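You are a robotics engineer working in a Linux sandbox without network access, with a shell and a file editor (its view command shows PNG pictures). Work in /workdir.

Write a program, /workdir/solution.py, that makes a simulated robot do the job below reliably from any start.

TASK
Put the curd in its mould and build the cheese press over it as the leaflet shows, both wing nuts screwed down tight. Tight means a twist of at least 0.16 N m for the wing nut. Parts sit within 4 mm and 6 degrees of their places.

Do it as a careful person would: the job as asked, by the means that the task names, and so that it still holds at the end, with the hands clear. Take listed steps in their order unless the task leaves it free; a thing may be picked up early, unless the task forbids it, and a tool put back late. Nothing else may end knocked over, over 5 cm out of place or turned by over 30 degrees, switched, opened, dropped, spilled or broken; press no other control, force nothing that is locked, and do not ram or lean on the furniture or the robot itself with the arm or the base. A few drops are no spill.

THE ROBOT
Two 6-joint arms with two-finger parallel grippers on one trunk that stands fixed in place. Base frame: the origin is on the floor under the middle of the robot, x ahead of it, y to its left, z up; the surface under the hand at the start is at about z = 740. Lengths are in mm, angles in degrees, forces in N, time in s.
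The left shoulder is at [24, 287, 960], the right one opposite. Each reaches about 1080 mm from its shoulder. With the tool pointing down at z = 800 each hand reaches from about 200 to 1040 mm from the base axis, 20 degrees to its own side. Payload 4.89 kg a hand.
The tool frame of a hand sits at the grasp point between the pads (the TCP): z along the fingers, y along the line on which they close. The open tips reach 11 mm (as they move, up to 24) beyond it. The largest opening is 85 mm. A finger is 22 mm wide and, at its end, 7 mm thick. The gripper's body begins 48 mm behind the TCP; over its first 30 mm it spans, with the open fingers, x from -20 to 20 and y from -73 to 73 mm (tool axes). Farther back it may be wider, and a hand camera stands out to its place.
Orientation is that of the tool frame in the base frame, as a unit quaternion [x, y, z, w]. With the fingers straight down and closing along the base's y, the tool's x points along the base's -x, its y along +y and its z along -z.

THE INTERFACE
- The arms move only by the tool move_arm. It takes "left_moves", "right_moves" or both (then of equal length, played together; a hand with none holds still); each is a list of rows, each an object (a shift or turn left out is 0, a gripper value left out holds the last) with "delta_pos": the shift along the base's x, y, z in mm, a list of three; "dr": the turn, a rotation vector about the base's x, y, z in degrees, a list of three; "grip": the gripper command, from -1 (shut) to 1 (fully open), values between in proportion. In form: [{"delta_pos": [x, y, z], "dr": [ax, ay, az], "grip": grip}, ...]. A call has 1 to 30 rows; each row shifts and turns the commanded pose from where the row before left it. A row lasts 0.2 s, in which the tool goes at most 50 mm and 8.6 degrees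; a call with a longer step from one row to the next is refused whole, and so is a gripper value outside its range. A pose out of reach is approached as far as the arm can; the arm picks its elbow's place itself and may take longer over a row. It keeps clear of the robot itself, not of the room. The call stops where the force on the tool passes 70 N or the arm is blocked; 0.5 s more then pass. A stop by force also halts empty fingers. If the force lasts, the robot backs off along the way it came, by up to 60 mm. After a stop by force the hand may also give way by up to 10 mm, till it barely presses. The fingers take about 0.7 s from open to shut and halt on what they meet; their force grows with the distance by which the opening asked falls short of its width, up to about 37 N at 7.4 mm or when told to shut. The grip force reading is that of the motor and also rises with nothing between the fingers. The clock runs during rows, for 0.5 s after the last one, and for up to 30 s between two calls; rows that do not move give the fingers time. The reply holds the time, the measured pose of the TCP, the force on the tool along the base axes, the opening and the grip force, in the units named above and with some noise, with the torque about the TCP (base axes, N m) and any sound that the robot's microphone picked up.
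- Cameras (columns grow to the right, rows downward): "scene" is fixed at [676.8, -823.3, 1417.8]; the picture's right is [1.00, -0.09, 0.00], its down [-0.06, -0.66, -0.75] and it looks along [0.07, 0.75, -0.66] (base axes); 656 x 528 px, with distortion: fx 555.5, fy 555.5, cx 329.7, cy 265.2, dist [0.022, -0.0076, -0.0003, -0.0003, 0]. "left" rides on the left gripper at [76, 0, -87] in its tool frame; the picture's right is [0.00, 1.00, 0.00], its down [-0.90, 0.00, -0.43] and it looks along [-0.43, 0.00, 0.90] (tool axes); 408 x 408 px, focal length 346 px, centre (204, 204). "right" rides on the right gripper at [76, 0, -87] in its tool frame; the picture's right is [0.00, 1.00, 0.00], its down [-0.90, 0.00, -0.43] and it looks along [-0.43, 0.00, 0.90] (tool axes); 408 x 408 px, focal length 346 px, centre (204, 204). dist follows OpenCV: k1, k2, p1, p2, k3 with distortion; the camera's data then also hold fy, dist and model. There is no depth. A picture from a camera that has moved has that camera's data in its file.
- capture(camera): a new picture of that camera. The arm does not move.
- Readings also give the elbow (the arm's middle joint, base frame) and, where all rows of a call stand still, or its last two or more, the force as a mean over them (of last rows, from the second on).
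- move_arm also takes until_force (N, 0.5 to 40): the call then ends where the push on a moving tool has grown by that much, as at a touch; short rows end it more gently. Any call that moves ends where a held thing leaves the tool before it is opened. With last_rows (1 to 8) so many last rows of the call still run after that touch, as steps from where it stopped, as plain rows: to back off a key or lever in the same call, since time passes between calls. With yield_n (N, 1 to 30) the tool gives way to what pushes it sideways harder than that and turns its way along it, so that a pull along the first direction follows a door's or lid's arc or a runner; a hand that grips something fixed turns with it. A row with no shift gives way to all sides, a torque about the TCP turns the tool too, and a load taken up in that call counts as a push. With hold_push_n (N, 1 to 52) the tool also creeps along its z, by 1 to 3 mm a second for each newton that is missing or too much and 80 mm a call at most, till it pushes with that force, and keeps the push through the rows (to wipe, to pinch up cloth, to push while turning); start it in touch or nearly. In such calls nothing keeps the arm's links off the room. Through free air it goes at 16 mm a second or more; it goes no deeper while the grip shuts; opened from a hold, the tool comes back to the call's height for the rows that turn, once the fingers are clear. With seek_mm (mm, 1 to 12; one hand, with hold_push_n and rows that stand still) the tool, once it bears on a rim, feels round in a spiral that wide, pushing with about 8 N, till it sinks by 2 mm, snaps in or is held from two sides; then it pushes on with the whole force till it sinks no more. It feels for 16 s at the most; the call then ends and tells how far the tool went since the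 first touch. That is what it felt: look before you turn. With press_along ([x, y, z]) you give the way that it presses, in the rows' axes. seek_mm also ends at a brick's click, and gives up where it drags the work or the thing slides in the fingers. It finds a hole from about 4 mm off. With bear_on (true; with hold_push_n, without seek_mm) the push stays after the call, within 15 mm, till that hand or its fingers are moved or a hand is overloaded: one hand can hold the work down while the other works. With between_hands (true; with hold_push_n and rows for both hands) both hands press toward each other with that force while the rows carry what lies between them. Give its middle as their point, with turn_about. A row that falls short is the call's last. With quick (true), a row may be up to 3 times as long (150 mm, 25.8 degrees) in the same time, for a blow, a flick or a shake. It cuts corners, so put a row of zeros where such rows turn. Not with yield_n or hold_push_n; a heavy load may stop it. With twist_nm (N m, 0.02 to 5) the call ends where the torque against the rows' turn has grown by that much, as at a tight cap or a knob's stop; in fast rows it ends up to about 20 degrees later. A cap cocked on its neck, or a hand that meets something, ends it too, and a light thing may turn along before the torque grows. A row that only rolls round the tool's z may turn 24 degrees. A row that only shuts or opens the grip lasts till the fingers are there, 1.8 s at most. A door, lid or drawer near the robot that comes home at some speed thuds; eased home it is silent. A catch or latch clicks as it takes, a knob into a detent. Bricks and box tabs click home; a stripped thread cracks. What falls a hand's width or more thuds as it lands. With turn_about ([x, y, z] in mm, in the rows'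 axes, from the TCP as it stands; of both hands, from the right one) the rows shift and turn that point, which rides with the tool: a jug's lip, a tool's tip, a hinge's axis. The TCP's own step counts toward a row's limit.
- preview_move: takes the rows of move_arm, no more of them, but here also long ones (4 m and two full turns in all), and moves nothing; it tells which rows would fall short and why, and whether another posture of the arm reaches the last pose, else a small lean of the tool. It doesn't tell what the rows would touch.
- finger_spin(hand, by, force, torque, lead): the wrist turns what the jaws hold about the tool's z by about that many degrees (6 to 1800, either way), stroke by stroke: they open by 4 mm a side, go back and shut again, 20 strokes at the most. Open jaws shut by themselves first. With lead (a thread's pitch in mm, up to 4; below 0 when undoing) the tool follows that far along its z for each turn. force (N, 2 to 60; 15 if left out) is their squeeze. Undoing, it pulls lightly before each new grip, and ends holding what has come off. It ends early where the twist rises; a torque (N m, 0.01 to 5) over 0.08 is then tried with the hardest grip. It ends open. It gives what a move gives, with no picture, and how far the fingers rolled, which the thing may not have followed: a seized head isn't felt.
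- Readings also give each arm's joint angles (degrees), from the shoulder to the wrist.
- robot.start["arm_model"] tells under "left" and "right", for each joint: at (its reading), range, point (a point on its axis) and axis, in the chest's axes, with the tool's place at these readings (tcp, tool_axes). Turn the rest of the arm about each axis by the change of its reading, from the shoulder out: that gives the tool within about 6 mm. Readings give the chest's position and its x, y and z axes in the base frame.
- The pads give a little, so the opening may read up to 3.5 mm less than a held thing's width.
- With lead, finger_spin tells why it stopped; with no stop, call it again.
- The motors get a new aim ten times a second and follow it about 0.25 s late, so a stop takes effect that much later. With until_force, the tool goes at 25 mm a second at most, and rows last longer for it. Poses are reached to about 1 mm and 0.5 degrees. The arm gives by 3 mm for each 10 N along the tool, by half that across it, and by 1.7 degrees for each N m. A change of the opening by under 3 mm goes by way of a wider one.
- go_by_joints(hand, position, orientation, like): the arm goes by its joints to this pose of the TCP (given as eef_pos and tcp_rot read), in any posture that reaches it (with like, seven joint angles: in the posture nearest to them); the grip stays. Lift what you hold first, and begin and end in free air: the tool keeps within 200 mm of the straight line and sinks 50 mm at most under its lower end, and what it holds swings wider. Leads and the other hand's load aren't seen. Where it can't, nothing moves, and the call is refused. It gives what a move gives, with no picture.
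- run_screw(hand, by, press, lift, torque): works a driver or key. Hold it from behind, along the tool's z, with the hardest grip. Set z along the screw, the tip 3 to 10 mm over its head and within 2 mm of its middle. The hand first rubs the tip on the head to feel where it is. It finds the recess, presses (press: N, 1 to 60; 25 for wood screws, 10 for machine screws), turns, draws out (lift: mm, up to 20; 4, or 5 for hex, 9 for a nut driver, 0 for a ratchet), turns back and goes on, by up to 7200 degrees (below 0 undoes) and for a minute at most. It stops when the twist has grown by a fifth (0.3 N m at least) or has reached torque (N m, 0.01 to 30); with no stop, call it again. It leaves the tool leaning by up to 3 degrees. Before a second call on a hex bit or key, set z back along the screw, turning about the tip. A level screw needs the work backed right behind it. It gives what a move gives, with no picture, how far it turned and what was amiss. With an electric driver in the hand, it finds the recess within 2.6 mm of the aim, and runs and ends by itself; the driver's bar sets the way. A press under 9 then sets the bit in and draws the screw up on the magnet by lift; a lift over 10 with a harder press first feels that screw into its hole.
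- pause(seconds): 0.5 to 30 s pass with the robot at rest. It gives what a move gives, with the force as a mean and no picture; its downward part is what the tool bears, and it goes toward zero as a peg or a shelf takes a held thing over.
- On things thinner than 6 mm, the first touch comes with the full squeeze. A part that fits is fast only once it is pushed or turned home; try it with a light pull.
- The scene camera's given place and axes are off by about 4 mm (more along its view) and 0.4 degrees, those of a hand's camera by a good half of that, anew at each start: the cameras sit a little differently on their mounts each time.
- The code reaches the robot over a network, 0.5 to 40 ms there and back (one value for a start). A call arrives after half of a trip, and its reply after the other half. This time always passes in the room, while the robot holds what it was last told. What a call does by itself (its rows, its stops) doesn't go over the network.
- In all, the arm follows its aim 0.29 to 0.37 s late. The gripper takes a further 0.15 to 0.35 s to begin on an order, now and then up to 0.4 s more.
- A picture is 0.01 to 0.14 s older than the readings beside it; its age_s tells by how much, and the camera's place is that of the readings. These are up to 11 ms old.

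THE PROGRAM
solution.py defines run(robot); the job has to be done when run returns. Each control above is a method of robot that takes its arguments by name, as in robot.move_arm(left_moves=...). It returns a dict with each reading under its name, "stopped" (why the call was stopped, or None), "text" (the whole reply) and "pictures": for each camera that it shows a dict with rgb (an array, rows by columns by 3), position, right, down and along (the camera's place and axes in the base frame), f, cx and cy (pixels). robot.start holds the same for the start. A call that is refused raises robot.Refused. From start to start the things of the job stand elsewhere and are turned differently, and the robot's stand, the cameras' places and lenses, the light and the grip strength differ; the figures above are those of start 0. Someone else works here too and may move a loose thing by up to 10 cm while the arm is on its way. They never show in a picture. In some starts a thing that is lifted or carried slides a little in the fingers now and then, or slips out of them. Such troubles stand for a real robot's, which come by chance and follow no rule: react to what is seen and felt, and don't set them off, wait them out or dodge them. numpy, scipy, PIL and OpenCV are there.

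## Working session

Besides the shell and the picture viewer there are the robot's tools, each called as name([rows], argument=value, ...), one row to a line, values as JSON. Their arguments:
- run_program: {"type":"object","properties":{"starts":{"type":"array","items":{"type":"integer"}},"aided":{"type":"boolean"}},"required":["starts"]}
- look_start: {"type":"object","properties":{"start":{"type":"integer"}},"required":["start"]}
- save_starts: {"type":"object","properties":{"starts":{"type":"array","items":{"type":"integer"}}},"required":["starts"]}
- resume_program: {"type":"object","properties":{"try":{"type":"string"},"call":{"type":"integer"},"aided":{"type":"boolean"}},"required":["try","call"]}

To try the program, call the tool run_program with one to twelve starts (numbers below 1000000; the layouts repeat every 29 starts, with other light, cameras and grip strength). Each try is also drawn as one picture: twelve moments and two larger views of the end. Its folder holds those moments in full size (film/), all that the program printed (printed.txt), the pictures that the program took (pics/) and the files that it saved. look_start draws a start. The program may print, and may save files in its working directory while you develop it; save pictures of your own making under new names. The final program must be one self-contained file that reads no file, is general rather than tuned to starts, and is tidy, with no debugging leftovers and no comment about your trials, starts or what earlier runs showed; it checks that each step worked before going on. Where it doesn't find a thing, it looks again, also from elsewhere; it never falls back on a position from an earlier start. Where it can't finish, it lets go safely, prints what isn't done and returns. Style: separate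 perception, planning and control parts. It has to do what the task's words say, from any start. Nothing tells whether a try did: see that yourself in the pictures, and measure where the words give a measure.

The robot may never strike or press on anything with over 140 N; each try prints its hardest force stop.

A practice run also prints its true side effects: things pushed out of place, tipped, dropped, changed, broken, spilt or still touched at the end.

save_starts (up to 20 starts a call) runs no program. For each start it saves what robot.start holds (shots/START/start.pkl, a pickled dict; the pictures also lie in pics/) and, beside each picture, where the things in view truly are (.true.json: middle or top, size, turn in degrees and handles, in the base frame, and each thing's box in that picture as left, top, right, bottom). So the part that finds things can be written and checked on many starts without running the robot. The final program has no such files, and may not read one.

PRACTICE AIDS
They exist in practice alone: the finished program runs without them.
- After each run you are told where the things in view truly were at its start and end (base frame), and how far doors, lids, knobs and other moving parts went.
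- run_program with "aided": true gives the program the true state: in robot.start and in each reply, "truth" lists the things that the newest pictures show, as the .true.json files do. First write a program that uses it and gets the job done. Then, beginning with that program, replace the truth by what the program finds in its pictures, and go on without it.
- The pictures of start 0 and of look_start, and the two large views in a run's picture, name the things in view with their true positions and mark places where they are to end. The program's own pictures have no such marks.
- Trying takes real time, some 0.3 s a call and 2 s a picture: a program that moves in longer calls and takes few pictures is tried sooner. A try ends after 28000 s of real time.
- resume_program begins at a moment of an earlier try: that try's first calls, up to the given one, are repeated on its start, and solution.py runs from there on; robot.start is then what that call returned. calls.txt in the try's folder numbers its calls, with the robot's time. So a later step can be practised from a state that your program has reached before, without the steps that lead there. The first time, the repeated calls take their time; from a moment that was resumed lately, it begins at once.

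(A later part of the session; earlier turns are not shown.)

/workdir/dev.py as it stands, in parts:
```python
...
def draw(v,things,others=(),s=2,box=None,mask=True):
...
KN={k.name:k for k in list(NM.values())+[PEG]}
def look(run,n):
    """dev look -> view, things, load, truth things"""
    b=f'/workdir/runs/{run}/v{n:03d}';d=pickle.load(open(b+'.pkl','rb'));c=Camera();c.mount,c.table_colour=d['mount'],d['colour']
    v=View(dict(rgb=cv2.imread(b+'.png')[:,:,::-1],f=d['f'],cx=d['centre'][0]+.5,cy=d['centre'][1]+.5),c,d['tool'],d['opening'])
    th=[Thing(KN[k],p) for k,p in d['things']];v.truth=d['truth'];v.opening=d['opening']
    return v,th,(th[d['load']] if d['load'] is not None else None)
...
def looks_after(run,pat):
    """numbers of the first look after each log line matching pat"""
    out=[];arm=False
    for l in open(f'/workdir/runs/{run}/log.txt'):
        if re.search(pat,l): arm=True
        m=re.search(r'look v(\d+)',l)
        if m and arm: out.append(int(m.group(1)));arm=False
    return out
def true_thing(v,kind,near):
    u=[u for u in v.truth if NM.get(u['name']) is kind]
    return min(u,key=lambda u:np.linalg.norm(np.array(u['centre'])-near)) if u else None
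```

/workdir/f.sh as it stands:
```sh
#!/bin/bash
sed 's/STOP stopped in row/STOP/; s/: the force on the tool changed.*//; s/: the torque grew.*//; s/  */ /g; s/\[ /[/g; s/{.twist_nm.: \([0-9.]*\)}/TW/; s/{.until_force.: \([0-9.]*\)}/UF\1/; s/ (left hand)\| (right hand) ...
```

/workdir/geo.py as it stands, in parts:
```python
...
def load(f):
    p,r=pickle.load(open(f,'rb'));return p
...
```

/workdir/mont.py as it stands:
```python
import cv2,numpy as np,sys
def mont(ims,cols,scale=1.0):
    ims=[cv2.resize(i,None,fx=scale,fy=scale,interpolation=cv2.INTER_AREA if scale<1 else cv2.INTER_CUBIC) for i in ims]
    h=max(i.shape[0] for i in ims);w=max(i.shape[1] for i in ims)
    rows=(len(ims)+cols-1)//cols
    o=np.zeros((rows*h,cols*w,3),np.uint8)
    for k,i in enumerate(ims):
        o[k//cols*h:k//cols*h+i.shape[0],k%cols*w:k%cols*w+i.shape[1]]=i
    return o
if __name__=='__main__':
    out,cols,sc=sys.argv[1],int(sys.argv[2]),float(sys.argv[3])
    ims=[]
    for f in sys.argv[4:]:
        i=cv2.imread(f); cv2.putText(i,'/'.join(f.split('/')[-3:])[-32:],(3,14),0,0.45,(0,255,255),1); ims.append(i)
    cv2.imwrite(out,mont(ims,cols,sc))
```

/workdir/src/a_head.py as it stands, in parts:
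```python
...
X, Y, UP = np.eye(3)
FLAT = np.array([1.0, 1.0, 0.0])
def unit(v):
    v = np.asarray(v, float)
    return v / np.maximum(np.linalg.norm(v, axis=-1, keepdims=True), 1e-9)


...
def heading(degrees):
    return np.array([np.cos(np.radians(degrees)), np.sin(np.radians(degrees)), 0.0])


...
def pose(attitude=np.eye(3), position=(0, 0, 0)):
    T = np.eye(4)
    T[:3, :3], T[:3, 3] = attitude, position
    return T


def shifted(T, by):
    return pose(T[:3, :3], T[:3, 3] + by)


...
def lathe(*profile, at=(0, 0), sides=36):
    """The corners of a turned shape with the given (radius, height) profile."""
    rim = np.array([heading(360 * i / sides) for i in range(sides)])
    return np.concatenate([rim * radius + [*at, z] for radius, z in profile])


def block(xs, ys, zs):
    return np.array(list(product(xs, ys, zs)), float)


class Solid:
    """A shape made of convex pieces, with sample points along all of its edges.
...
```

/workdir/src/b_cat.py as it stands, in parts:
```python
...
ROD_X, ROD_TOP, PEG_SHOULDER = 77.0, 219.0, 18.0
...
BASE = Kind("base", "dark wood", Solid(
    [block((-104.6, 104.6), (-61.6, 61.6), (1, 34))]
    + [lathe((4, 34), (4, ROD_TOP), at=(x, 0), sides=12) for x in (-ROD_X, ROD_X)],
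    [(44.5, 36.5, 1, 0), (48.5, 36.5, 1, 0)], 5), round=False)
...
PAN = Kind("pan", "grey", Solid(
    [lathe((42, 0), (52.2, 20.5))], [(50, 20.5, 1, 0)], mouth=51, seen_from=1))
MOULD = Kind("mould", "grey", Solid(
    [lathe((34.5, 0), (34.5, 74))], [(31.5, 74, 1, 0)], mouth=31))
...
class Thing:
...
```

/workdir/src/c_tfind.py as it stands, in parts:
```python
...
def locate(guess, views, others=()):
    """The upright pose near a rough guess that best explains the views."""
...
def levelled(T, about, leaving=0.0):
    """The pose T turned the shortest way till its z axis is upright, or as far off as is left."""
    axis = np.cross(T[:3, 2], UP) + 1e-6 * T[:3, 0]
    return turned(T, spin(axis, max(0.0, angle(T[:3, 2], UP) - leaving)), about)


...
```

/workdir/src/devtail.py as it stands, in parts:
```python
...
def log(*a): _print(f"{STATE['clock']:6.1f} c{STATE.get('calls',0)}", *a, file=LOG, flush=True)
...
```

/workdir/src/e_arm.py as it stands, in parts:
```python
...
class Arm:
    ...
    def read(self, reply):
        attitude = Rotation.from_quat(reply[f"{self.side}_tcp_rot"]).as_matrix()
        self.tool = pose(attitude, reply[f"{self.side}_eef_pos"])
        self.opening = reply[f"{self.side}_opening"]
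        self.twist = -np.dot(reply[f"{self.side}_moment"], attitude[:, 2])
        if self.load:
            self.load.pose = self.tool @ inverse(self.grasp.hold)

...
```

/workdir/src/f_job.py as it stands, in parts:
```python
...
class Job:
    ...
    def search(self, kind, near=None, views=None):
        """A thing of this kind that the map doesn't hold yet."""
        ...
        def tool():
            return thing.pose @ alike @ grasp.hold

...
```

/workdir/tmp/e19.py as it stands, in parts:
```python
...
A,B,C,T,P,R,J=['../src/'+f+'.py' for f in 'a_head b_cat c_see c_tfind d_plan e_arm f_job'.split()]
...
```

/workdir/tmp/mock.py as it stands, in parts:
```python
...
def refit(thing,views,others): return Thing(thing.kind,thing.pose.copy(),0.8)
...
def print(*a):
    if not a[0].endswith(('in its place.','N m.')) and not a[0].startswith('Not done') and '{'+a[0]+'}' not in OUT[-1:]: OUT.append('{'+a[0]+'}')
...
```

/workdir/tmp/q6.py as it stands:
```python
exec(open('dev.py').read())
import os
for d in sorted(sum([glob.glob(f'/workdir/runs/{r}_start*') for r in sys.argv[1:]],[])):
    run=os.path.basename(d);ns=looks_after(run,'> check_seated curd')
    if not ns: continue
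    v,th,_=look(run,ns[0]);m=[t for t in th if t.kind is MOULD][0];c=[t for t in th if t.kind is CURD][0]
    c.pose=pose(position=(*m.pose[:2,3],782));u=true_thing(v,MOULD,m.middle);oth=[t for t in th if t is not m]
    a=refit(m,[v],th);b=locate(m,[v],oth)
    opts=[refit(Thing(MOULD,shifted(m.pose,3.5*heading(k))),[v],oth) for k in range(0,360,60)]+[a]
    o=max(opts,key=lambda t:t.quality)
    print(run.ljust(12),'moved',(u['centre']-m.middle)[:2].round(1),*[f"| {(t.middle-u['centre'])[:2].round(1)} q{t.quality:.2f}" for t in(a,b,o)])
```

```bash
cd /workdir && export OMP_NUM_THREADS=1 OPENBLAS_NUM_THREADS=1 && sed -i "s/'> check_seated curd'/'> check_seated +curd'/" tmp/q6.py && python3 tmp/q6.py 017 018 019
```

```text
017_start20  moved [-0.7 -0.3] | [0.1 0.3] q0.69 | [0.1 0.3] q0.68 | [0.1 0.3] q0.69
017_start22  moved [-0.5 -0.1] | [0.5 0.2] q0.66 | [0.4 0.1] q0.66 | [0.5 0.2] q0.66
017_start24  moved [0.1 0. ] | [ 0.2 -0.3] q0.76 | [ 0.2 -0.3] q0.76 | [ 0.2 -0.3] q0.76
017_start25  moved [0.4 0.3] | [-0.5 -0.6] q0.69 | [-0.4 -0.6] q0.70 | [-0.5 -0.6] q0.69
017_start4   moved [0.7 2.9] | [-0.6 -2.7] q0.39 | [0.3 0. ] q0.76 | [0.3 0. ] q0.77
017_start53  moved [-0.9 -0.2] | [0.5 0. ] q0.64 | [ 0.5 -0.1] q0.64 | [0.5 0. ] q0.64
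017_start54  moved [0.1 0.1] | [-0.2 -0. ] q0.74 | [-0.2 -0. ] q0.72 | [-0.2 -0. ] q0.74
018_start0   moved [-0.6  0.2] | [-0.  -0.1] q0.63 | [-0.1 -0.1] q0.62 | [-0.  -0.1] q0.63
018_start1   moved [-0.1  0.1] | [0.1 0. ] q0.74 | [0.1 0. ] q0.74 | [0.1 0. ] q0.74
018_start10  moved [ 0.3 -0.1] | [-0.2 -0. ] q0.71 | [-0.2 -0.1] q0.71 | [-0.2 -0. ] q0.71
018_start11  moved [-0.1 -0.3] | [0.1 0. ] q0.70 | [ 0.  -0.1] q0.71 | [0.1 0. ] q0.70
018_start13  moved [-0.3  0.4] | [ 0.2 -0.7] q0.70 | [ 0.2 -0.7] q0.71 | [ 0.2 -0.7] q0.70
018_start16  moved [0.2 0.5] | [ 0.  -0.8] q0.64 | [ 0.  -0.8] q0.64 | [ 0.  -0.8] q0.64
018_start18  moved [-0.5 -0.4] | [0.2 0.5] q0.74 | [0.1 0.5] q0.74 | [0.2 0.5] q0.74
018_start19  moved [ 0.4 -0.5] | [-0.6  0.4] q0.57 | [-0.6  0.4] q0.59 | [-0.6  0.4] q0.57
018_start21  moved [-0.3  0.5] | [ 0.  -0.7] q0.56 | [-0.2 -0.7] q0.56 | [ 0.  -0.7] q0.56
018_start23  moved [-0.2  0.6] | [-0.1 -0.6] q0.71 | [-0.1 -0.6] q0.71 | [-0.1 -0.6] q0.71
018_start6   moved [-0.1 -1.3] | [ 0.2 -0.1] q0.73 | [ 0.2 -0.1] q0.72 | [ 0.2 -0.1] q0.73
018_start7   moved [-0.4 -3.3] | [0.8 3. ] q0.45 | [-0.3 -0.5] q0.73 | [-0.3 -0.5] q0.72
019_start12  moved [ 1.1 -4. ] | [-0.5  3.9] q0.41 | [ 0.3 -0.4] q0.66 | [ 0.3 -0.3] q0.65
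019_start14  moved [0.4 0.3] | [-0.6  0. ] q0.63 | [-0.7  0.1] q0.62 | [-0.6  0. ] q0.63
019_start15  moved [-0.2  0.5] | [ 0.  -0.6] q0.75 | [ 0.  -0.6] q0.76 | [ 0.  -0.6] q0.75
019_start17  moved [ 0.3 -3.9] | [0.7 3.3] q0.35 | [0.  0.3] q0.70 | [-0.   0.3] q0.70
019_start2   moved [-0.7  0.2] | [ 0.7 -0.3] q0.71 | [ 0.6 -0.2] q0.72 | [ 0.7 -0.3] q0.71
019_start20  moved [-0.   0.1] | [ 0.3 -0.2] q0.69 | [ 0.3 -0.2] q0.69 | [ 0.3 -0.2] q0.69
019_start22  moved [0.1 0.5] | [-0.1 -0.7] q0.77 | [-0.  -0.7] q0.77 | [-0.1 -0.7] q0.77
019_start25  moved [-0.2 -0.3] | [ 0.2 -0.1] q0.68 | [ 0.1 -0.2] q0.68 | [ 0.2 -0.1] q0.68
019_start3   moved [ 0.5 -0.8] | [ 0.1 -0.2] q0.76 | [ 0.1 -0.2] q0.76 | [ 0.1 -0.2] q0.76
019_start5   moved [0.2 0. ] | [ 0.  -0.1] q0.70 | [ 0.  -0.2] q0.68 | [ 0.  -0.1] q0.70
019_start8   moved [-0.2  0.6] | [ 0.1 -0.7] q0.75 | [ 0.1 -0.8] q0.75 | [ 0.1 -0.7] q0.75
019_start9   moved [-0.4  0.8] | [ 0.5 -0.6] q0.70 | [ 0.5 -0.6] q0.70 | [ 0.5 -0.6] q0.70
```

```bash
cd /workdir && export OMP_NUM_THREADS=1 OPENBLAS_NUM_THREADS=1 && tail -22 runs/019_start12/log.txt | ./f.sh 170; cat > tmp/q7.py <<'E'
exec(open('dev.py').read())
import os
for d in sorted(sum([glob.glob(f'/workdir/runs/{r}_start*') for r in sys.argv[1:]],[])):
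    run=os.path.basename(d);out=[]
    for n in looks_after(run,'> put_on +curd')[:1]+looks_after(run,'> put_on +follower')[:2]:
        v,th,_=look(run,n);m=[t for t in th if t.kind is MOULD][0]
        u=true_thing(v,MOULD,m.middle);oth=[t for t in th if t is not m]
        b=locate(m,[v],oth);out.append(f"{(b.middle-u['centre'])[:2].round(1)} q{b.quality:.2f}".ljust(18))
    print(run.ljust(12),*out)
E
python3 tmp/q7.py 018 019
```

```text
 894.8 c579 l n1 d[0.6 0.1 -0.4] a0.1 -> [654.1 43.7 877.7] F[0.4 0.3 -0.4] M[-0.02, 0.0, 0.02] w14.1 g28.5 
 895.6 c580 l n1 d[-0.4 0. -0.4] a0.4 -> [654.1 43.6 877.6] F[-0.8 0.1 -1.6] M[-0.02, -0.02, -0.01] w14.1 g28.7 
 896.6 c581 l n2 d[0. 0. -7.5] UF3.0 -> [654.1 43.5 875.6] F[0.8 0.9 0.3] M[-0.01, 0.01, 0.02] w14.1 g29.5 STOP 2
 899.2 c584 look v108 [654.1 43.5 875.7] F[0.7 0.7 0.3] M[-0.01, 0.0, -0.04]
 899.2 c584 refit_held follower q0.37 [655.9 43. 854.9] z839.9 tilt0.5 yaw-23.4 | err[-0.1 -0. 1.9] foot836.0 tilt0 yaw-127.0
 901.3 c585 l n7 d[0. 0. 27.1] UF12.0 -> [654.4 43.9 902.5] F[0.1 0.8 -0.1] M[-0.01, -0.01, 0.02] w14.1 g29.0 
 901.3 c585 > put_on follower
 903.3 c586 l n6 d[-0.8 -0.3 5.9] a0.3 -> [652.2 43.8 909.1] F[0.7 0.7 0.1] M[0.05, -0.02, 0.0] w14.1 g28.9 
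 904.4 c588 look v109 [652.1 43.7 909.1] F[0.1 0.6 -1.1] M[0.02, -0.01, 0.02]
 904.4 c588 refit_held follower q0.29 [654.2 42.9 889.6] z881.4 tilt3.4 yaw-33.8 | err[0.2 -0.1 3.6] foot869.0 tilt0 yaw-126.0
 904.4 c588 refit base q0.81 [655.8 42.7 850. ] z740.0 tilt0.1 yaw48.7 | err[-0.2 -0.3 -0. ] foot740.0 tilt0 yaw-131.0
 904.4 c588 refit mould q0.64 [656.9 42.7 815. ] z778.0 tilt0.1 yaw-11.3 | err[-0.1 -0.3 -0. ] foot778.0 tilt0 yaw142.0
 907.3 c589 l n11 d[3.6 -0.9 -40.3] a0.2 UF3.0 -> [656.2 43.1 875.6] F[-0.1 -0.6 1.3] M[0.01, 0.01, -0.03] w14.1 g29.2 STOP 11
 909.6 c591 l n1 d[0. 0. -1.8] UF12.0 -> [656.3 43.1 875.4] F[-0.7 0.4 3.8] M[0.03, 0.06, 0.0] w14.1 g28.7 
 909.6 c591 ## The follower would not go into its place.
 912.7 c593 l n7 d[0. 0. 25.] UF12.0 -> [656.1 43. 898.3] F[-0.4 -0.6 -0.3] M[-0.03, -0.04, 0.01] w14.1 g28.7 
 912.7 c593 ## The job has to stop: there is no room to put the follower down.
 912.7 c593 > finish
 915.8 c595 l n7 d[0. 0. 25.] UF12.0 -> [656. 43.1 924. ] F[-0.7 -0.3 0. ] M[-0.02, -0.03, 0.01] w14.1 g28.6 
 915.8 c595 ## While clearing the hands: there is no room to put the follower down.
 922.5 c596 l n30 d[-206. 436.9 146. ] a22.3 -> [448.4 479.6 1070.5] F[0.7 0.7 0.1] M[0.05, -0.01, 0.0] w13.7 g28.8 
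 922.5 c596 ## Not done: fitting a follower, fitting a pusher, fitting a bar, fitting a spring, fitting a spring, fitting a bar, fitting a washer, fitting a washer, fitti
018_start0   [ 0.6 -0.1] q0.73  [ 0.2 -0.1] q0.73 
018_start1   [0.1 0. ] q0.74    [0.4 0.1] q0.72   
018_start10  [-0.4  0.1] q0.69  [-0.1  0. ] q0.70 
018_start11  [0.1 0.3] q0.69    [-0.1  0. ] q0.74 
018_start13  [ 0.3 -0.4] q0.68  [ 0.3 -0.4] q0.70 
018_start16  [-17.3   5.6] q0.45 [ 0.  -0.4] q0.59 
018_start18  [0.4 0.4] q0.76    [-0.4  0.1] q0.66 
018_start19  [-0.4  0.5] q0.71  [-0.3  0.5] q0.71 
018_start21  [ 0.2 -0.5] q0.66  [ 0.2 -0.5] q0.68 
018_start23  [ 0.2 -0.6] q0.69  [ 0.  -0.4] q0.69 
018_start6   [-17.7   3.9] q0.43 [-15.5   5. ] q0.48
018_start7   [-19.2   5.9] q0.51 [-16.6   3.2] q0.43 [-0.1 -0.2] q0.64 
019_start12  [-0.3 -0.1] q0.64  [ 0.4 -0.3] q0.65  [ 0.3 -0.4] q0.65 
019_start14  [-0.3 -0.2] q0.63  [-0.3 -0.2] q0.67 
019_start15  [ 0.1 -0.4] q0.74  [-0.1 -0.5] q0.70 
019_start17  [ 0.5 -0.1] q0.71  [0.2 0.1] q0.70    [0.3 0.2] q0.71   
019_start2   [ 0.6 -0.2] q0.72  [ 0.5 -0.3] q0.69 
019_start20  [-0.  -0.1] q0.67  [ 0.2 -0.3] q0.66 
019_start22  [-0.1 -0.5] q0.76  [-0.1 -0.6] q0.76 
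019_start25  [0.2 0.2] q0.66    [0.1 0.4] q0.68   
019_start3   [ 0.4 -0.2] q0.74  [-0.4 -0.6] q0.64 
019_start5   [-0.3  0.1] q0.71  [ 0.  -0.1] q0.71 
019_start8   [ 0.2 -0.6] q0.72  [ 0.3 -0.6] q0.75 
019_start9   [ 0.3 -0.8] q0.71  [ 0.6 -0.7] q0.72 
```

```bash
cd /workdir && export OMP_NUM_THREADS=1 OPENBLAS_NUM_THREADS=1 && cat > tmp/q8.py <<'E'
exec(open('dev.py').read())
import os
for d in sorted(sum([glob.glob(f'/workdir/runs/{r}_start*') for r in sys.argv[1:]],[])):
    run=os.path.basename(d);ctx=''
    for l in open(d+'/log.txt'):
        m=re.search(r'> (\w+) *([a-z]*)',l)
        if m and '->' not in l: ctx=m.group(1)+' '+m.group(2)
        m=re.search(r'look v(\d+)',l)
        if m: n=int(m.group(1))
        m=re.search(r'refit [\d.]+s ([a-z ]+) q([\d.]+) \[([^\]]*)\] z([\d.]+)',l)
        if m and float(m.group(2))<0.55:
            v,th,ld=look(run,n);k=KN[m.group(1)];p=np.array(m.group(3).split(),float)
            t=min([t for t in th if t.kind is k],key=lambda t:np.linalg.norm(t.middle-p))
            if ctx.startswith('check') and k is not BASE: t.pose=shifted(levelled(t.pose,t.middle),p-t.middle)
            oth=[o for o in th if o is not t];u=true_thing(v,k,t.middle)
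            if not u: continue
            a=refit(t,[v],oth);o=max([refit(Thing(k,shifted(t.pose,4*heading(h))),[v],oth) for h in range(0,360,60)],key=lambda t:t.quality)
            e=lambda t:f"{np.linalg.norm(t.middle-u['centre']):.1f} q{t.quality:.2f}"
            if o.quality>a.quality+0.04 or np.linalg.norm(a.middle-u['centre'])>2.5: print(run.ljust(12),n,ctx.ljust(22),k.name.ljust(9),e(a),'->',e(o),flush=True)
E
(python3 tmp/q8.py 018 > tmp/q8a.txt & python3 tmp/q8.py 019 > tmp/q8b.txt; wait); cat tmp/q8a.txt; grep -v start12 tmp/q8b.txt;  grep start12 tmp/q8b.txt | head -5
```

```text
018_start0   29 put_on pan             base      0.8 q0.36 -> 4.5 q0.41
018_start0   30 check_seated pan       base      1.1 q0.29 -> 4.2 q0.36
018_start0   57 check_seated spring    base      1.3 q0.53 -> 0.9 q0.66
018_start0   62 pinch bar              bar       64.2 q0.13 -> 66.7 q0.13
018_start13  51 check_seated pan       base      1.6 q0.50 -> 2.1 q0.54
018_start13  88 pinch spring           spring    3.8 q0.42 -> 4.1 q0.43
018_start13  96 pinch spring           spring    4.9 q0.44 -> 4.8 q0.44
018_start16  45 put_on pan             base      0.6 q0.36 -> 3.4 q0.46
018_start18  62 pinch spring           spring    5.0 q0.49 -> 5.8 q0.48
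018_start19  29 put_on pan             base      1.8 q0.31 -> 3.2 q0.39
018_start19  30 check_seated pan       base      1.5 q0.31 -> 2.5 q0.46
018_start19  109 pinch wing             wing nut  65.9 q0.00 -> 62.3 q0.00
018_start21  30 check_seated pan       base      1.0 q0.29 -> 4.0 q0.37
018_start21  51 pinch bar              bar       1.2 q0.54 -> 0.7 q0.60
018_start21  56 put_on spring          base      0.9 q0.54 -> 0.8 q0.59
018_start21  57 check_seated spring    base      0.5 q0.50 -> 0.7 q0.59
018_start23  34 put_on pan             base      0.8 q0.47 -> 4.1 q0.54
018_start23  35 check_seated pan       base      0.9 q0.42 -> 1.5 q0.47
018_start23  36 pinch mould            mould     94.7 q0.01 -> 91.4 q0.01
018_start7   34 put_on pan             base      1.6 q0.23 -> 2.3 q0.35
018_start7   45 check_seated pan       base      2.0 q0.28 -> 2.7 q0.37
018_start7   56 put_on follower        mould     2.3 q0.42 -> 0.5 q0.69
019_start14  43 pinch pan              pan       0.8 q0.45 -> 2.0 q0.54
019_start14  44 put_on pan             base      0.9 q0.25 -> 1.1 q0.30
019_start14  45 check_seated pan       base      0.3 q0.25 -> 3.4 q0.36
019_start15  47 put_on follower        base      0.4 q0.54 -> 1.3 q0.61
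019_start15  48 check_seated follower  base      0.3 q0.53 -> 1.1 q0.61
019_start15  111 put_on wing            base      42.5 q0.22 -> 39.0 q0.30
019_start17  41 put_on follower        mould     2.0 q0.42 -> 0.4 q0.70
019_start17  43 put_on follower        mould     2.0 q0.49 -> 0.5 q0.68
019_start17  45 put_on follower        mould     2.5 q0.44 -> 0.6 q0.67
019_start17  47 put_on follower        mould     3.2 q0.36 -> 0.5 q0.69
019_start17  55 put_on follower        mould     2.1 q0.49 -> 0.7 q0.71
019_start17  57 put_on follower        mould     2.1 q0.54 -> 0.5 q0.71
019_start20  30 check_seated pan       base      1.5 q0.36 -> 2.5 q0.44
019_start20  78 check_seated washer    base      0.8 q0.50 -> 0.9 q0.74
019_start25  54 check_seated spring    base      1.3 q0.50 -> 1.2 q0.66
019_start25  65 put_on washer          base      1.8 q0.53 -> 1.1 q0.71
019_start3   29 put_on pan             base      1.5 q0.31 -> 0.7 q0.37
019_start3   39 pinch follower         follower  67.2 q0.00 -> 64.6 q0.00
019_start5   40 pinch follower         follower  52.3 q0.01 -> 48.0 q0.03
019_start12  47 put_on follower        mould     3.4 q0.36 -> 0.6 q0.65
019_start12  49 put_on follower        mould     4.9 q0.38 -> 0.6 q0.66
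019_start12  51 put_on follower        mould     4.2 q0.37 -> 0.7 q0.69
019_start12  53 put_on follower        mould     4.2 q0.36 -> 0.7 q0.67
019_start12  61 put_on follower        mould     4.3 q0.39 -> 0.1 q0.64
```

```bash
cd /workdir && export OMP_NUM_THREADS=1 OPENBLAS_NUM_THREADS=1 && python3 - <<'E'
exec(open('dev.py').read())
ims=[]
for run,n in(('019_start14',44),('018_start7',34),('019_start3',29),('018_start19',29)):
    v,th,ld=look(run,n);ims.append(draw(v,[t for t in th if t.kind in(BASE,PAN)],th,2,mask=False))
cv2.imwrite('tmp/o.png',mont(ims,2,0.7))
E
```

```text
(no output)
```

View /workdir/tmp/o.png

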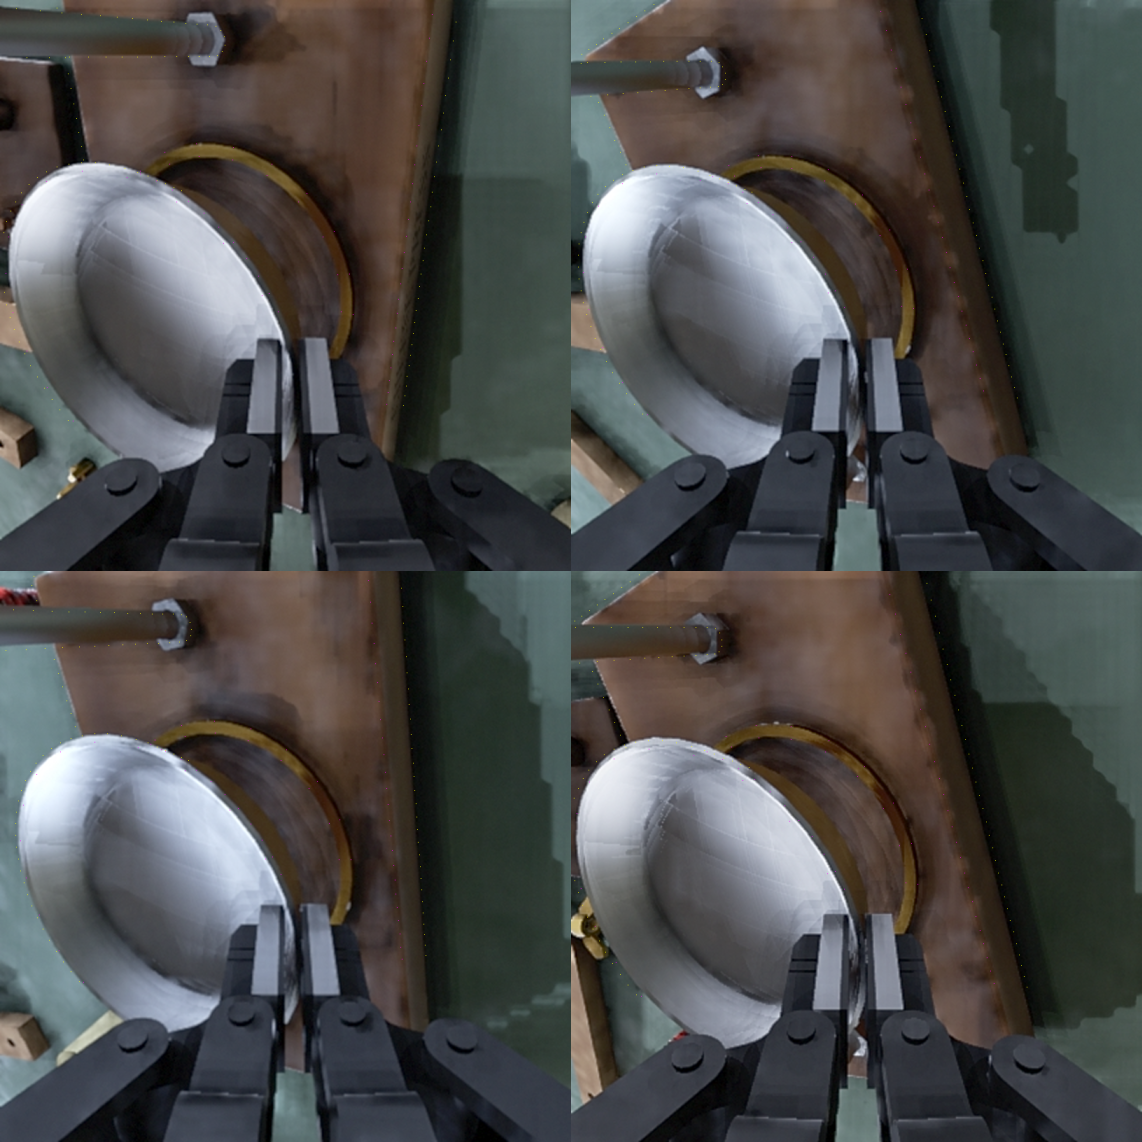

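```bash
cd /workdir && export OMP_NUM_THREADS=1 OPENBLAS_NUM_THREADS=1 && cat > tmp/q9.py <<'E'
exec(open('dev.py').read())
import os
def base(z0,hx=104.6,hy=61.6):
    return Solid([block((-hx,hx),(-hy,hy),(z0,34))]+[lathe((4,34),(4,ROD_TOP),at=(x,0),sides=12) for x in(-ROD_X,ROD_X)],[(44.5,36.5,1,0),(48.5,36.5,1,0)],5)
data=[]
for d in sorted(sum([glob.glob(f'/workdir/runs/{r}_start*') for r in('019',)],[])):
    run=os.path.basename(d)
    for g,pat in enumerate(('> put_on +pan','> put_on +mould','> put_on +washer')):
        for n in looks_after(run,pat)[:1]: data.append((g,)+look(run,n))
for z0 in(1,4,6,8,10,12,14,18):
    BASE.solid=base(z0);R=[[],[],[]]
    for g,v,th,ld in data:
        t=[t for t in th if t.kind is BASE][0];a=refit(t,[v],th);u=true_thing(v,BASE,t.middle)
        e=a.pose[:3,3]-u['centre'];x=unit(v.tool[:3,0]*FLAT);R[g].append([a.quality,e@x,e@np.cross(-UP,x)])
    print(z0,*[f'| {np.mean(r,0)} sd{np.std(r,0)[1:]} min{np.min(r,0)[0]:.2f}' for r in R])
E
python3 tmp/q9.py; python3 - <<'E'
import cv2
ims=[cv2.imread(f'/workdir/shots/{n}/pics/000_scene.png') for n in(3,)]
import json,glob
print(glob.glob('/workdir/shots/3/pics/*'))
t=json.load(open(glob.glob('/workdir/shots/3/pics/*scene*.true.json')[0]))
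t=t if isinstance(t,list) else t.get('things',t)
b=[u for u in t if u['name']=='press base'][0];print(b)
l,tp,r,bt=[int(x) for x in b['box']]
cv2.imwrite('/workdir/tmp/o.png',cv2.resize(ims[0][tp-5:bt+12,l-10:r+10],None,fx=6,fy=6,interpolation=cv2.INTER_CUBIC))
E
```

```text
1 | [ 0.48  0.12 -0.76] sd[0.6  0.75] min0.25 | [ 0.86  0.54 -0.09] sd[0.23 0.26] min0.70 | [ 0.76  0.4  -0.38] sd[0.69 0.4 ] min0.53
4 | [ 0.52  0.19 -0.2 ] sd[0.49 0.5 ] min0.29 | [ 0.86  0.54 -0.09] sd[0.23 0.26] min0.71 | [ 0.77  0.48 -0.4 ] sd[0.66 0.39] min0.53
6 | [0.53 0.28 0.19] sd[0.37 0.41] min0.31 | [ 0.86  0.54 -0.09] sd[0.23 0.26] min0.71 | [ 0.77  0.53 -0.41] sd[0.63 0.39] min0.55
8 | [0.55 0.33 0.63] sd[0.35 0.34] min0.33 | [ 0.86  0.55 -0.09] sd[0.23 0.26] min0.71 | [ 0.78  0.59 -0.43] sd[0.61 0.4 ] min0.56
10 | [0.55 0.32 0.92] sd[0.47 0.4 ] min0.34 | [ 0.86  0.55 -0.09] sd[0.22 0.26] min0.71 | [ 0.77  0.65 -0.44] sd[0.58 0.42] min0.56
12 | [0.52 0.25 0.75] sd[0.46 0.66] min0.35 | [ 0.86  0.55 -0.09] sd[0.22 0.26] min0.71 | [ 0.77  0.72 -0.47] sd[0.56 0.46] min0.57
14 | [0.5  0.19 0.6 ] sd[0.5  0.75] min0.35 | [ 0.86  0.55 -0.09] sd[0.22 0.26] min0.72 | [ 0.76  0.79 -0.47] sd[0.54 0.49] min0.58
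18 | [0.49 0.11 0.15] sd[0.52 0.64] min0.31 | [ 0.87  0.55 -0.09] sd[0.22 0.26] min0.71 | [ 0.73  1.06 -0.5 ] sd[0.5  0.63] min0.60
['/workdir/shots/3/pics/000_scene.png', '/workdir/shots/3/pics/000_left.json', '/workdir/shots/3/pics/000_left.png', '/workdir/shots/3/pics/000_scene.json', '/workdir/shots/3/pics/000_scene.true.json', '/workdir/shots/3/pics/000_right.true.json', '/workdir/shots/3/pics/000_right.png', '/workdir/shots/3/pics/000_left.true.json', '/workdir/shots/3/pics/000_right.json']
{'name': 'press base', 'centre': [725.0, 48.0, 850.0], 'size': [210.0, 124.0, 219.0], 'yaw': 0.0, 'tilt': 0, 'foot_top_z': [740.0, 959.0], 'box': [316, 180, 451, 342]}
```

View /workdir/tmp/o.png

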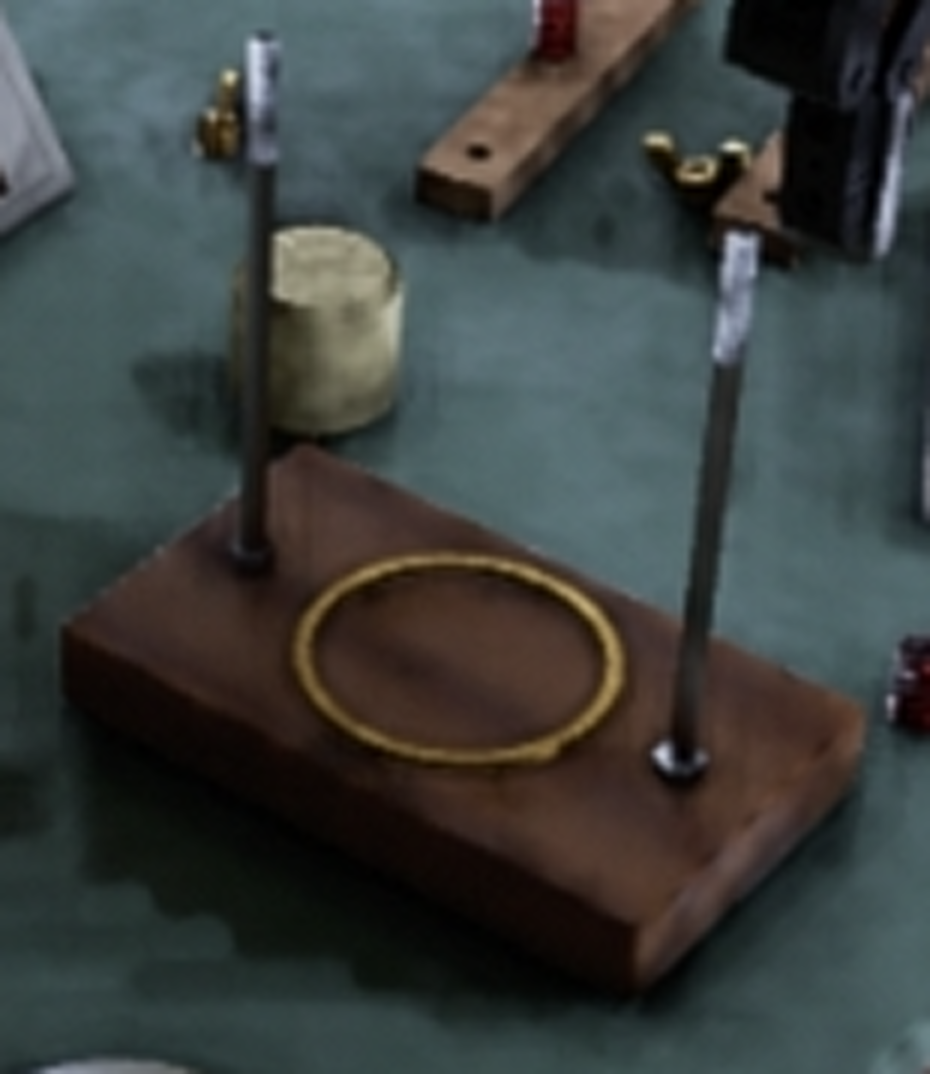

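```bash
cd /workdir && export OMP_NUM_THREADS=1 OPENBLAS_NUM_THREADS=1 && cat > tmp/q9.py <<'E'
exec(open('dev.py').read())
import os
def base(z0=6,hx=104.6,hy=61.6,top=34,r1=44.5,r2=48.5,rz=36.5,rod=4):
    return Solid([block((-hx,hx),(-hy,hy),(z0,top))]+[lathe((rod,34),(rod,ROD_TOP),at=(x,0),sides=12) for x in(-ROD_X,ROD_X)],[(r1,rz,1,0),(r2,rz,1,0)],5)
data=[]
for d in sorted(sum([glob.glob(f'/workdir/runs/{r}_start*') for r in('019','018')],[])):
    run=os.path.basename(d)
    for g,pat in enumerate(('> put_on +pan','> put_on +mould','> put_on +bar','> put_on +washer')):
        for n in looks_after(run,pat)[:1]: data.append((g,)+look(run,n))
for k in eval(sys.argv[1]):
    BASE.solid=base(**k);R=[[],[],[],[]]
    for g,v,th,ld in data:
        t=[t for t in th if t.kind is BASE][0];a=refit(t,[v],th);u=true_thing(v,BASE,t.middle)
        e=a.pose[:3,3]-u['centre'];x=unit(v.tool[:3,0]*FLAT);R[g].append([a.quality,e@x,e@np.cross(-UP,x)])
    print(str(k).ljust(28),*[f'| q{np.mean(r,0)[0]:.3f} {np.mean(r,0)[1:]} {np.linalg.norm(np.std(r,0)[1:]):.2f}' for r in R],flush=True)
E
(python3 tmp/q9.py "[{},dict(hy=61),dict(hy=62),dict(hx=104),dict(hx=105),dict(top=33),dict(top=35)]" > tmp/a.txt & python3 tmp/q9.py "[dict(rz=35),dict(rz=38),dict(r1=43.5),dict(r1=45.5),dict(r2=47.5),dict(r2=49.5)]" > tmp/b.txt; wait); cat tmp/a.txt tmp/b.txt
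```

```text
{}                           | q0.535 [0.29 0.08] 0.55 | q0.825 [ 0.49 -0.13] 0.42 | q0.873 [-0.29  0.02] 0.63 | q0.778 [ 0.58 -0.31] 0.85
{'hy': 61}                   | q0.562 [0.36 0.51] 0.61 | q0.831 [ 0.72 -0.09] 0.67 | q0.781 [-0.19  0.14] 0.74 | q0.766 [ 0.88 -0.41] 0.95
{'hy': 62}                   | q0.508 [ 0.23 -0.21] 0.55 | q0.788 [ 0.34 -0.13] 0.45 | q0.816 [-0.21 -0.04] 0.72 | q0.762 [ 0.35 -0.24] 0.83
{'hx': 104}                  | q0.561 [0.35 0.16] 0.56 | q0.878 [ 0.52 -0.13] 0.41 | q0.876 [0.27 0.01] 0.62 | q0.786 [ 0.76 -0.41] 0.90
{'hx': 105}                  | q0.521 [0.26 0.01] 0.57 | q0.778 [ 0.5  -0.12] 0.42 | q0.872 [-0.5   0.02] 0.75 | q0.758 [ 0.48 -0.24] 0.90
{'top': 33}                  | q0.596 [0.28 0.06] 0.54 | q0.861 [ 0.52 -0.12] 0.44 | q0.862 [-0.18  0.05] 0.65 | q0.782 [ 0.52 -0.31] 0.86
{'top': 35}                  | q0.480 [0.33 0.03] 0.55 | q0.789 [ 0.48 -0.13] 0.43 | q0.864 [-0.19 -0.01] 0.75 | q0.783 [ 0.65 -0.33] 0.84
{'rz': 35}                   | q0.517 [0.31 0.06] 0.58 | q0.825 [ 0.49 -0.13] 0.42 | q0.873 [-0.29  0.02] 0.63 | q0.779 [ 0.58 -0.31] 0.85
{'rz': 38}                   | q0.552 [0.3 0.2] 0.56 | q0.821 [ 0.49 -0.13] 0.42 | q0.873 [-0.29  0.02] 0.63 | q0.776 [ 0.58 -0.31] 0.85
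{'r1': 43.5}                 | q0.536 [0.37 0.09] 0.53 | q0.819 [ 0.49 -0.13] 0.42 | q0.873 [-0.29  0.02] 0.63 | q0.775 [ 0.58 -0.31] 0.85
{'r1': 45.5}                 | q0.517 [0.28 0.12] 0.63 | q0.826 [ 0.49 -0.13] 0.42 | q0.873 [-0.29  0.02] 0.63 | q0.779 [ 0.58 -0.31] 0.85
{'r2': 47.5}                 | q0.538 [0.38 0.1 ] 0.53 | q0.824 [ 0.5  -0.13] 0.42 | q0.873 [-0.29  0.02] 0.63 | q0.780 [ 0.58 -0.31] 0.85
{'r2': 49.5}                 | q0.523 [0.27 0.11] 0.60 | q0.820 [ 0.49 -0.13] 0.42 | q0.873 [-0.29  0.02] 0.63 | q0.775 [ 0.58 -0.31] 0.85
```

```bash
cd /workdir && export OMP_NUM_THREADS=1 OPENBLAS_NUM_THREADS=1 && (python3 tmp/q9.py "[dict(top=33,hx=104.3,rz=37.5),dict(top=32,hx=104.5,hy=61.8,rz=37.5),dict(top=32,hx=104.8,hy=62,rz=37.5),dict(top=31,hx=105,hy=62,rz=37.5)]" > tmp/a.txt & python3 tmp/q9.py "[dict(top=32,hx=104.5,hy=61.8,z0=4),dict(top=32,hx=104.5,hy=61.8,z0=8),dict(top=32,hx=104.5,hy=61.8,rod=3.7),dict(top=30,hx=105,hy=62,z0=6)]" > tmp/b.txt; wait); cat tmp/a.txt tmp/b.txt
```

```text
{'top': 33, 'hx': 104.3, 'rz': 37.5} | q0.618 [0.35 0.12] 0.47 | q0.877 [ 0.54 -0.12] 0.42 | q0.862 [0.1  0.06] 0.64 | q0.785 [ 0.61 -0.38] 0.89
{'top': 32, 'hx': 104.5, 'hy': 61.8, 'rz': 37.5} | q0.630 [ 0.3  -0.09] 0.52 | q0.880 [ 0.49 -0.13] 0.45 | q0.864 [-0.05  0.05] 0.65 | q0.782 [ 0.37 -0.33] 0.89
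{'top': 32, 'hx': 104.8, 'hy': 62, 'rz': 37.5} | q0.616 [ 0.23 -0.23] 0.56 | q0.860 [ 0.39 -0.14] 0.52 | q0.875 [-0.36  0.01] 0.64 | q0.779 [ 0.17 -0.2 ] 0.85
{'top': 31, 'hx': 105, 'hy': 62, 'rz': 37.5} | q0.619 [ 0.24 -0.37] 0.57 | q0.864 [ 0.41 -0.14] 0.52 | q0.865 [-0.44  0.05] 0.66 | q0.777 [ 0.06 -0.18] 0.87
{'top': 32, 'hx': 104.5, 'hy': 61.8, 'z0': 4} | q0.612 [ 0.19 -0.42] 0.69 | q0.881 [ 0.48 -0.12] 0.46 | q0.864 [-0.05  0.05] 0.65 | q0.783 [ 0.32 -0.31] 0.90
{'top': 32, 'hx': 104.5, 'hy': 61.8, 'z0': 8} | q0.607 [0.36 0.09] 0.49 | q0.884 [ 0.49 -0.13] 0.45 | q0.864 [-0.05  0.05] 0.65 | q0.782 [ 0.42 -0.34] 0.88
{'top': 32, 'hx': 104.5, 'hy': 61.8, 'rod': 3.7} | q0.601 [ 0.2  -0.14] 0.51 | q0.852 [ 0.42 -0.1 ] 0.42 | q0.864 [-0.05  0.05] 0.65 | q0.779 [ 0.37 -0.3 ] 0.87
{'top': 30, 'hx': 105, 'hy': 62, 'z0': 6} | q0.607 [ 0.27 -0.57] 0.62 | q0.865 [ 0.43 -0.13] 0.55 | q0.834 [-0.35  0.1 ] 0.69 | q0.762 [ 0.03 -0.22] 0.89
```

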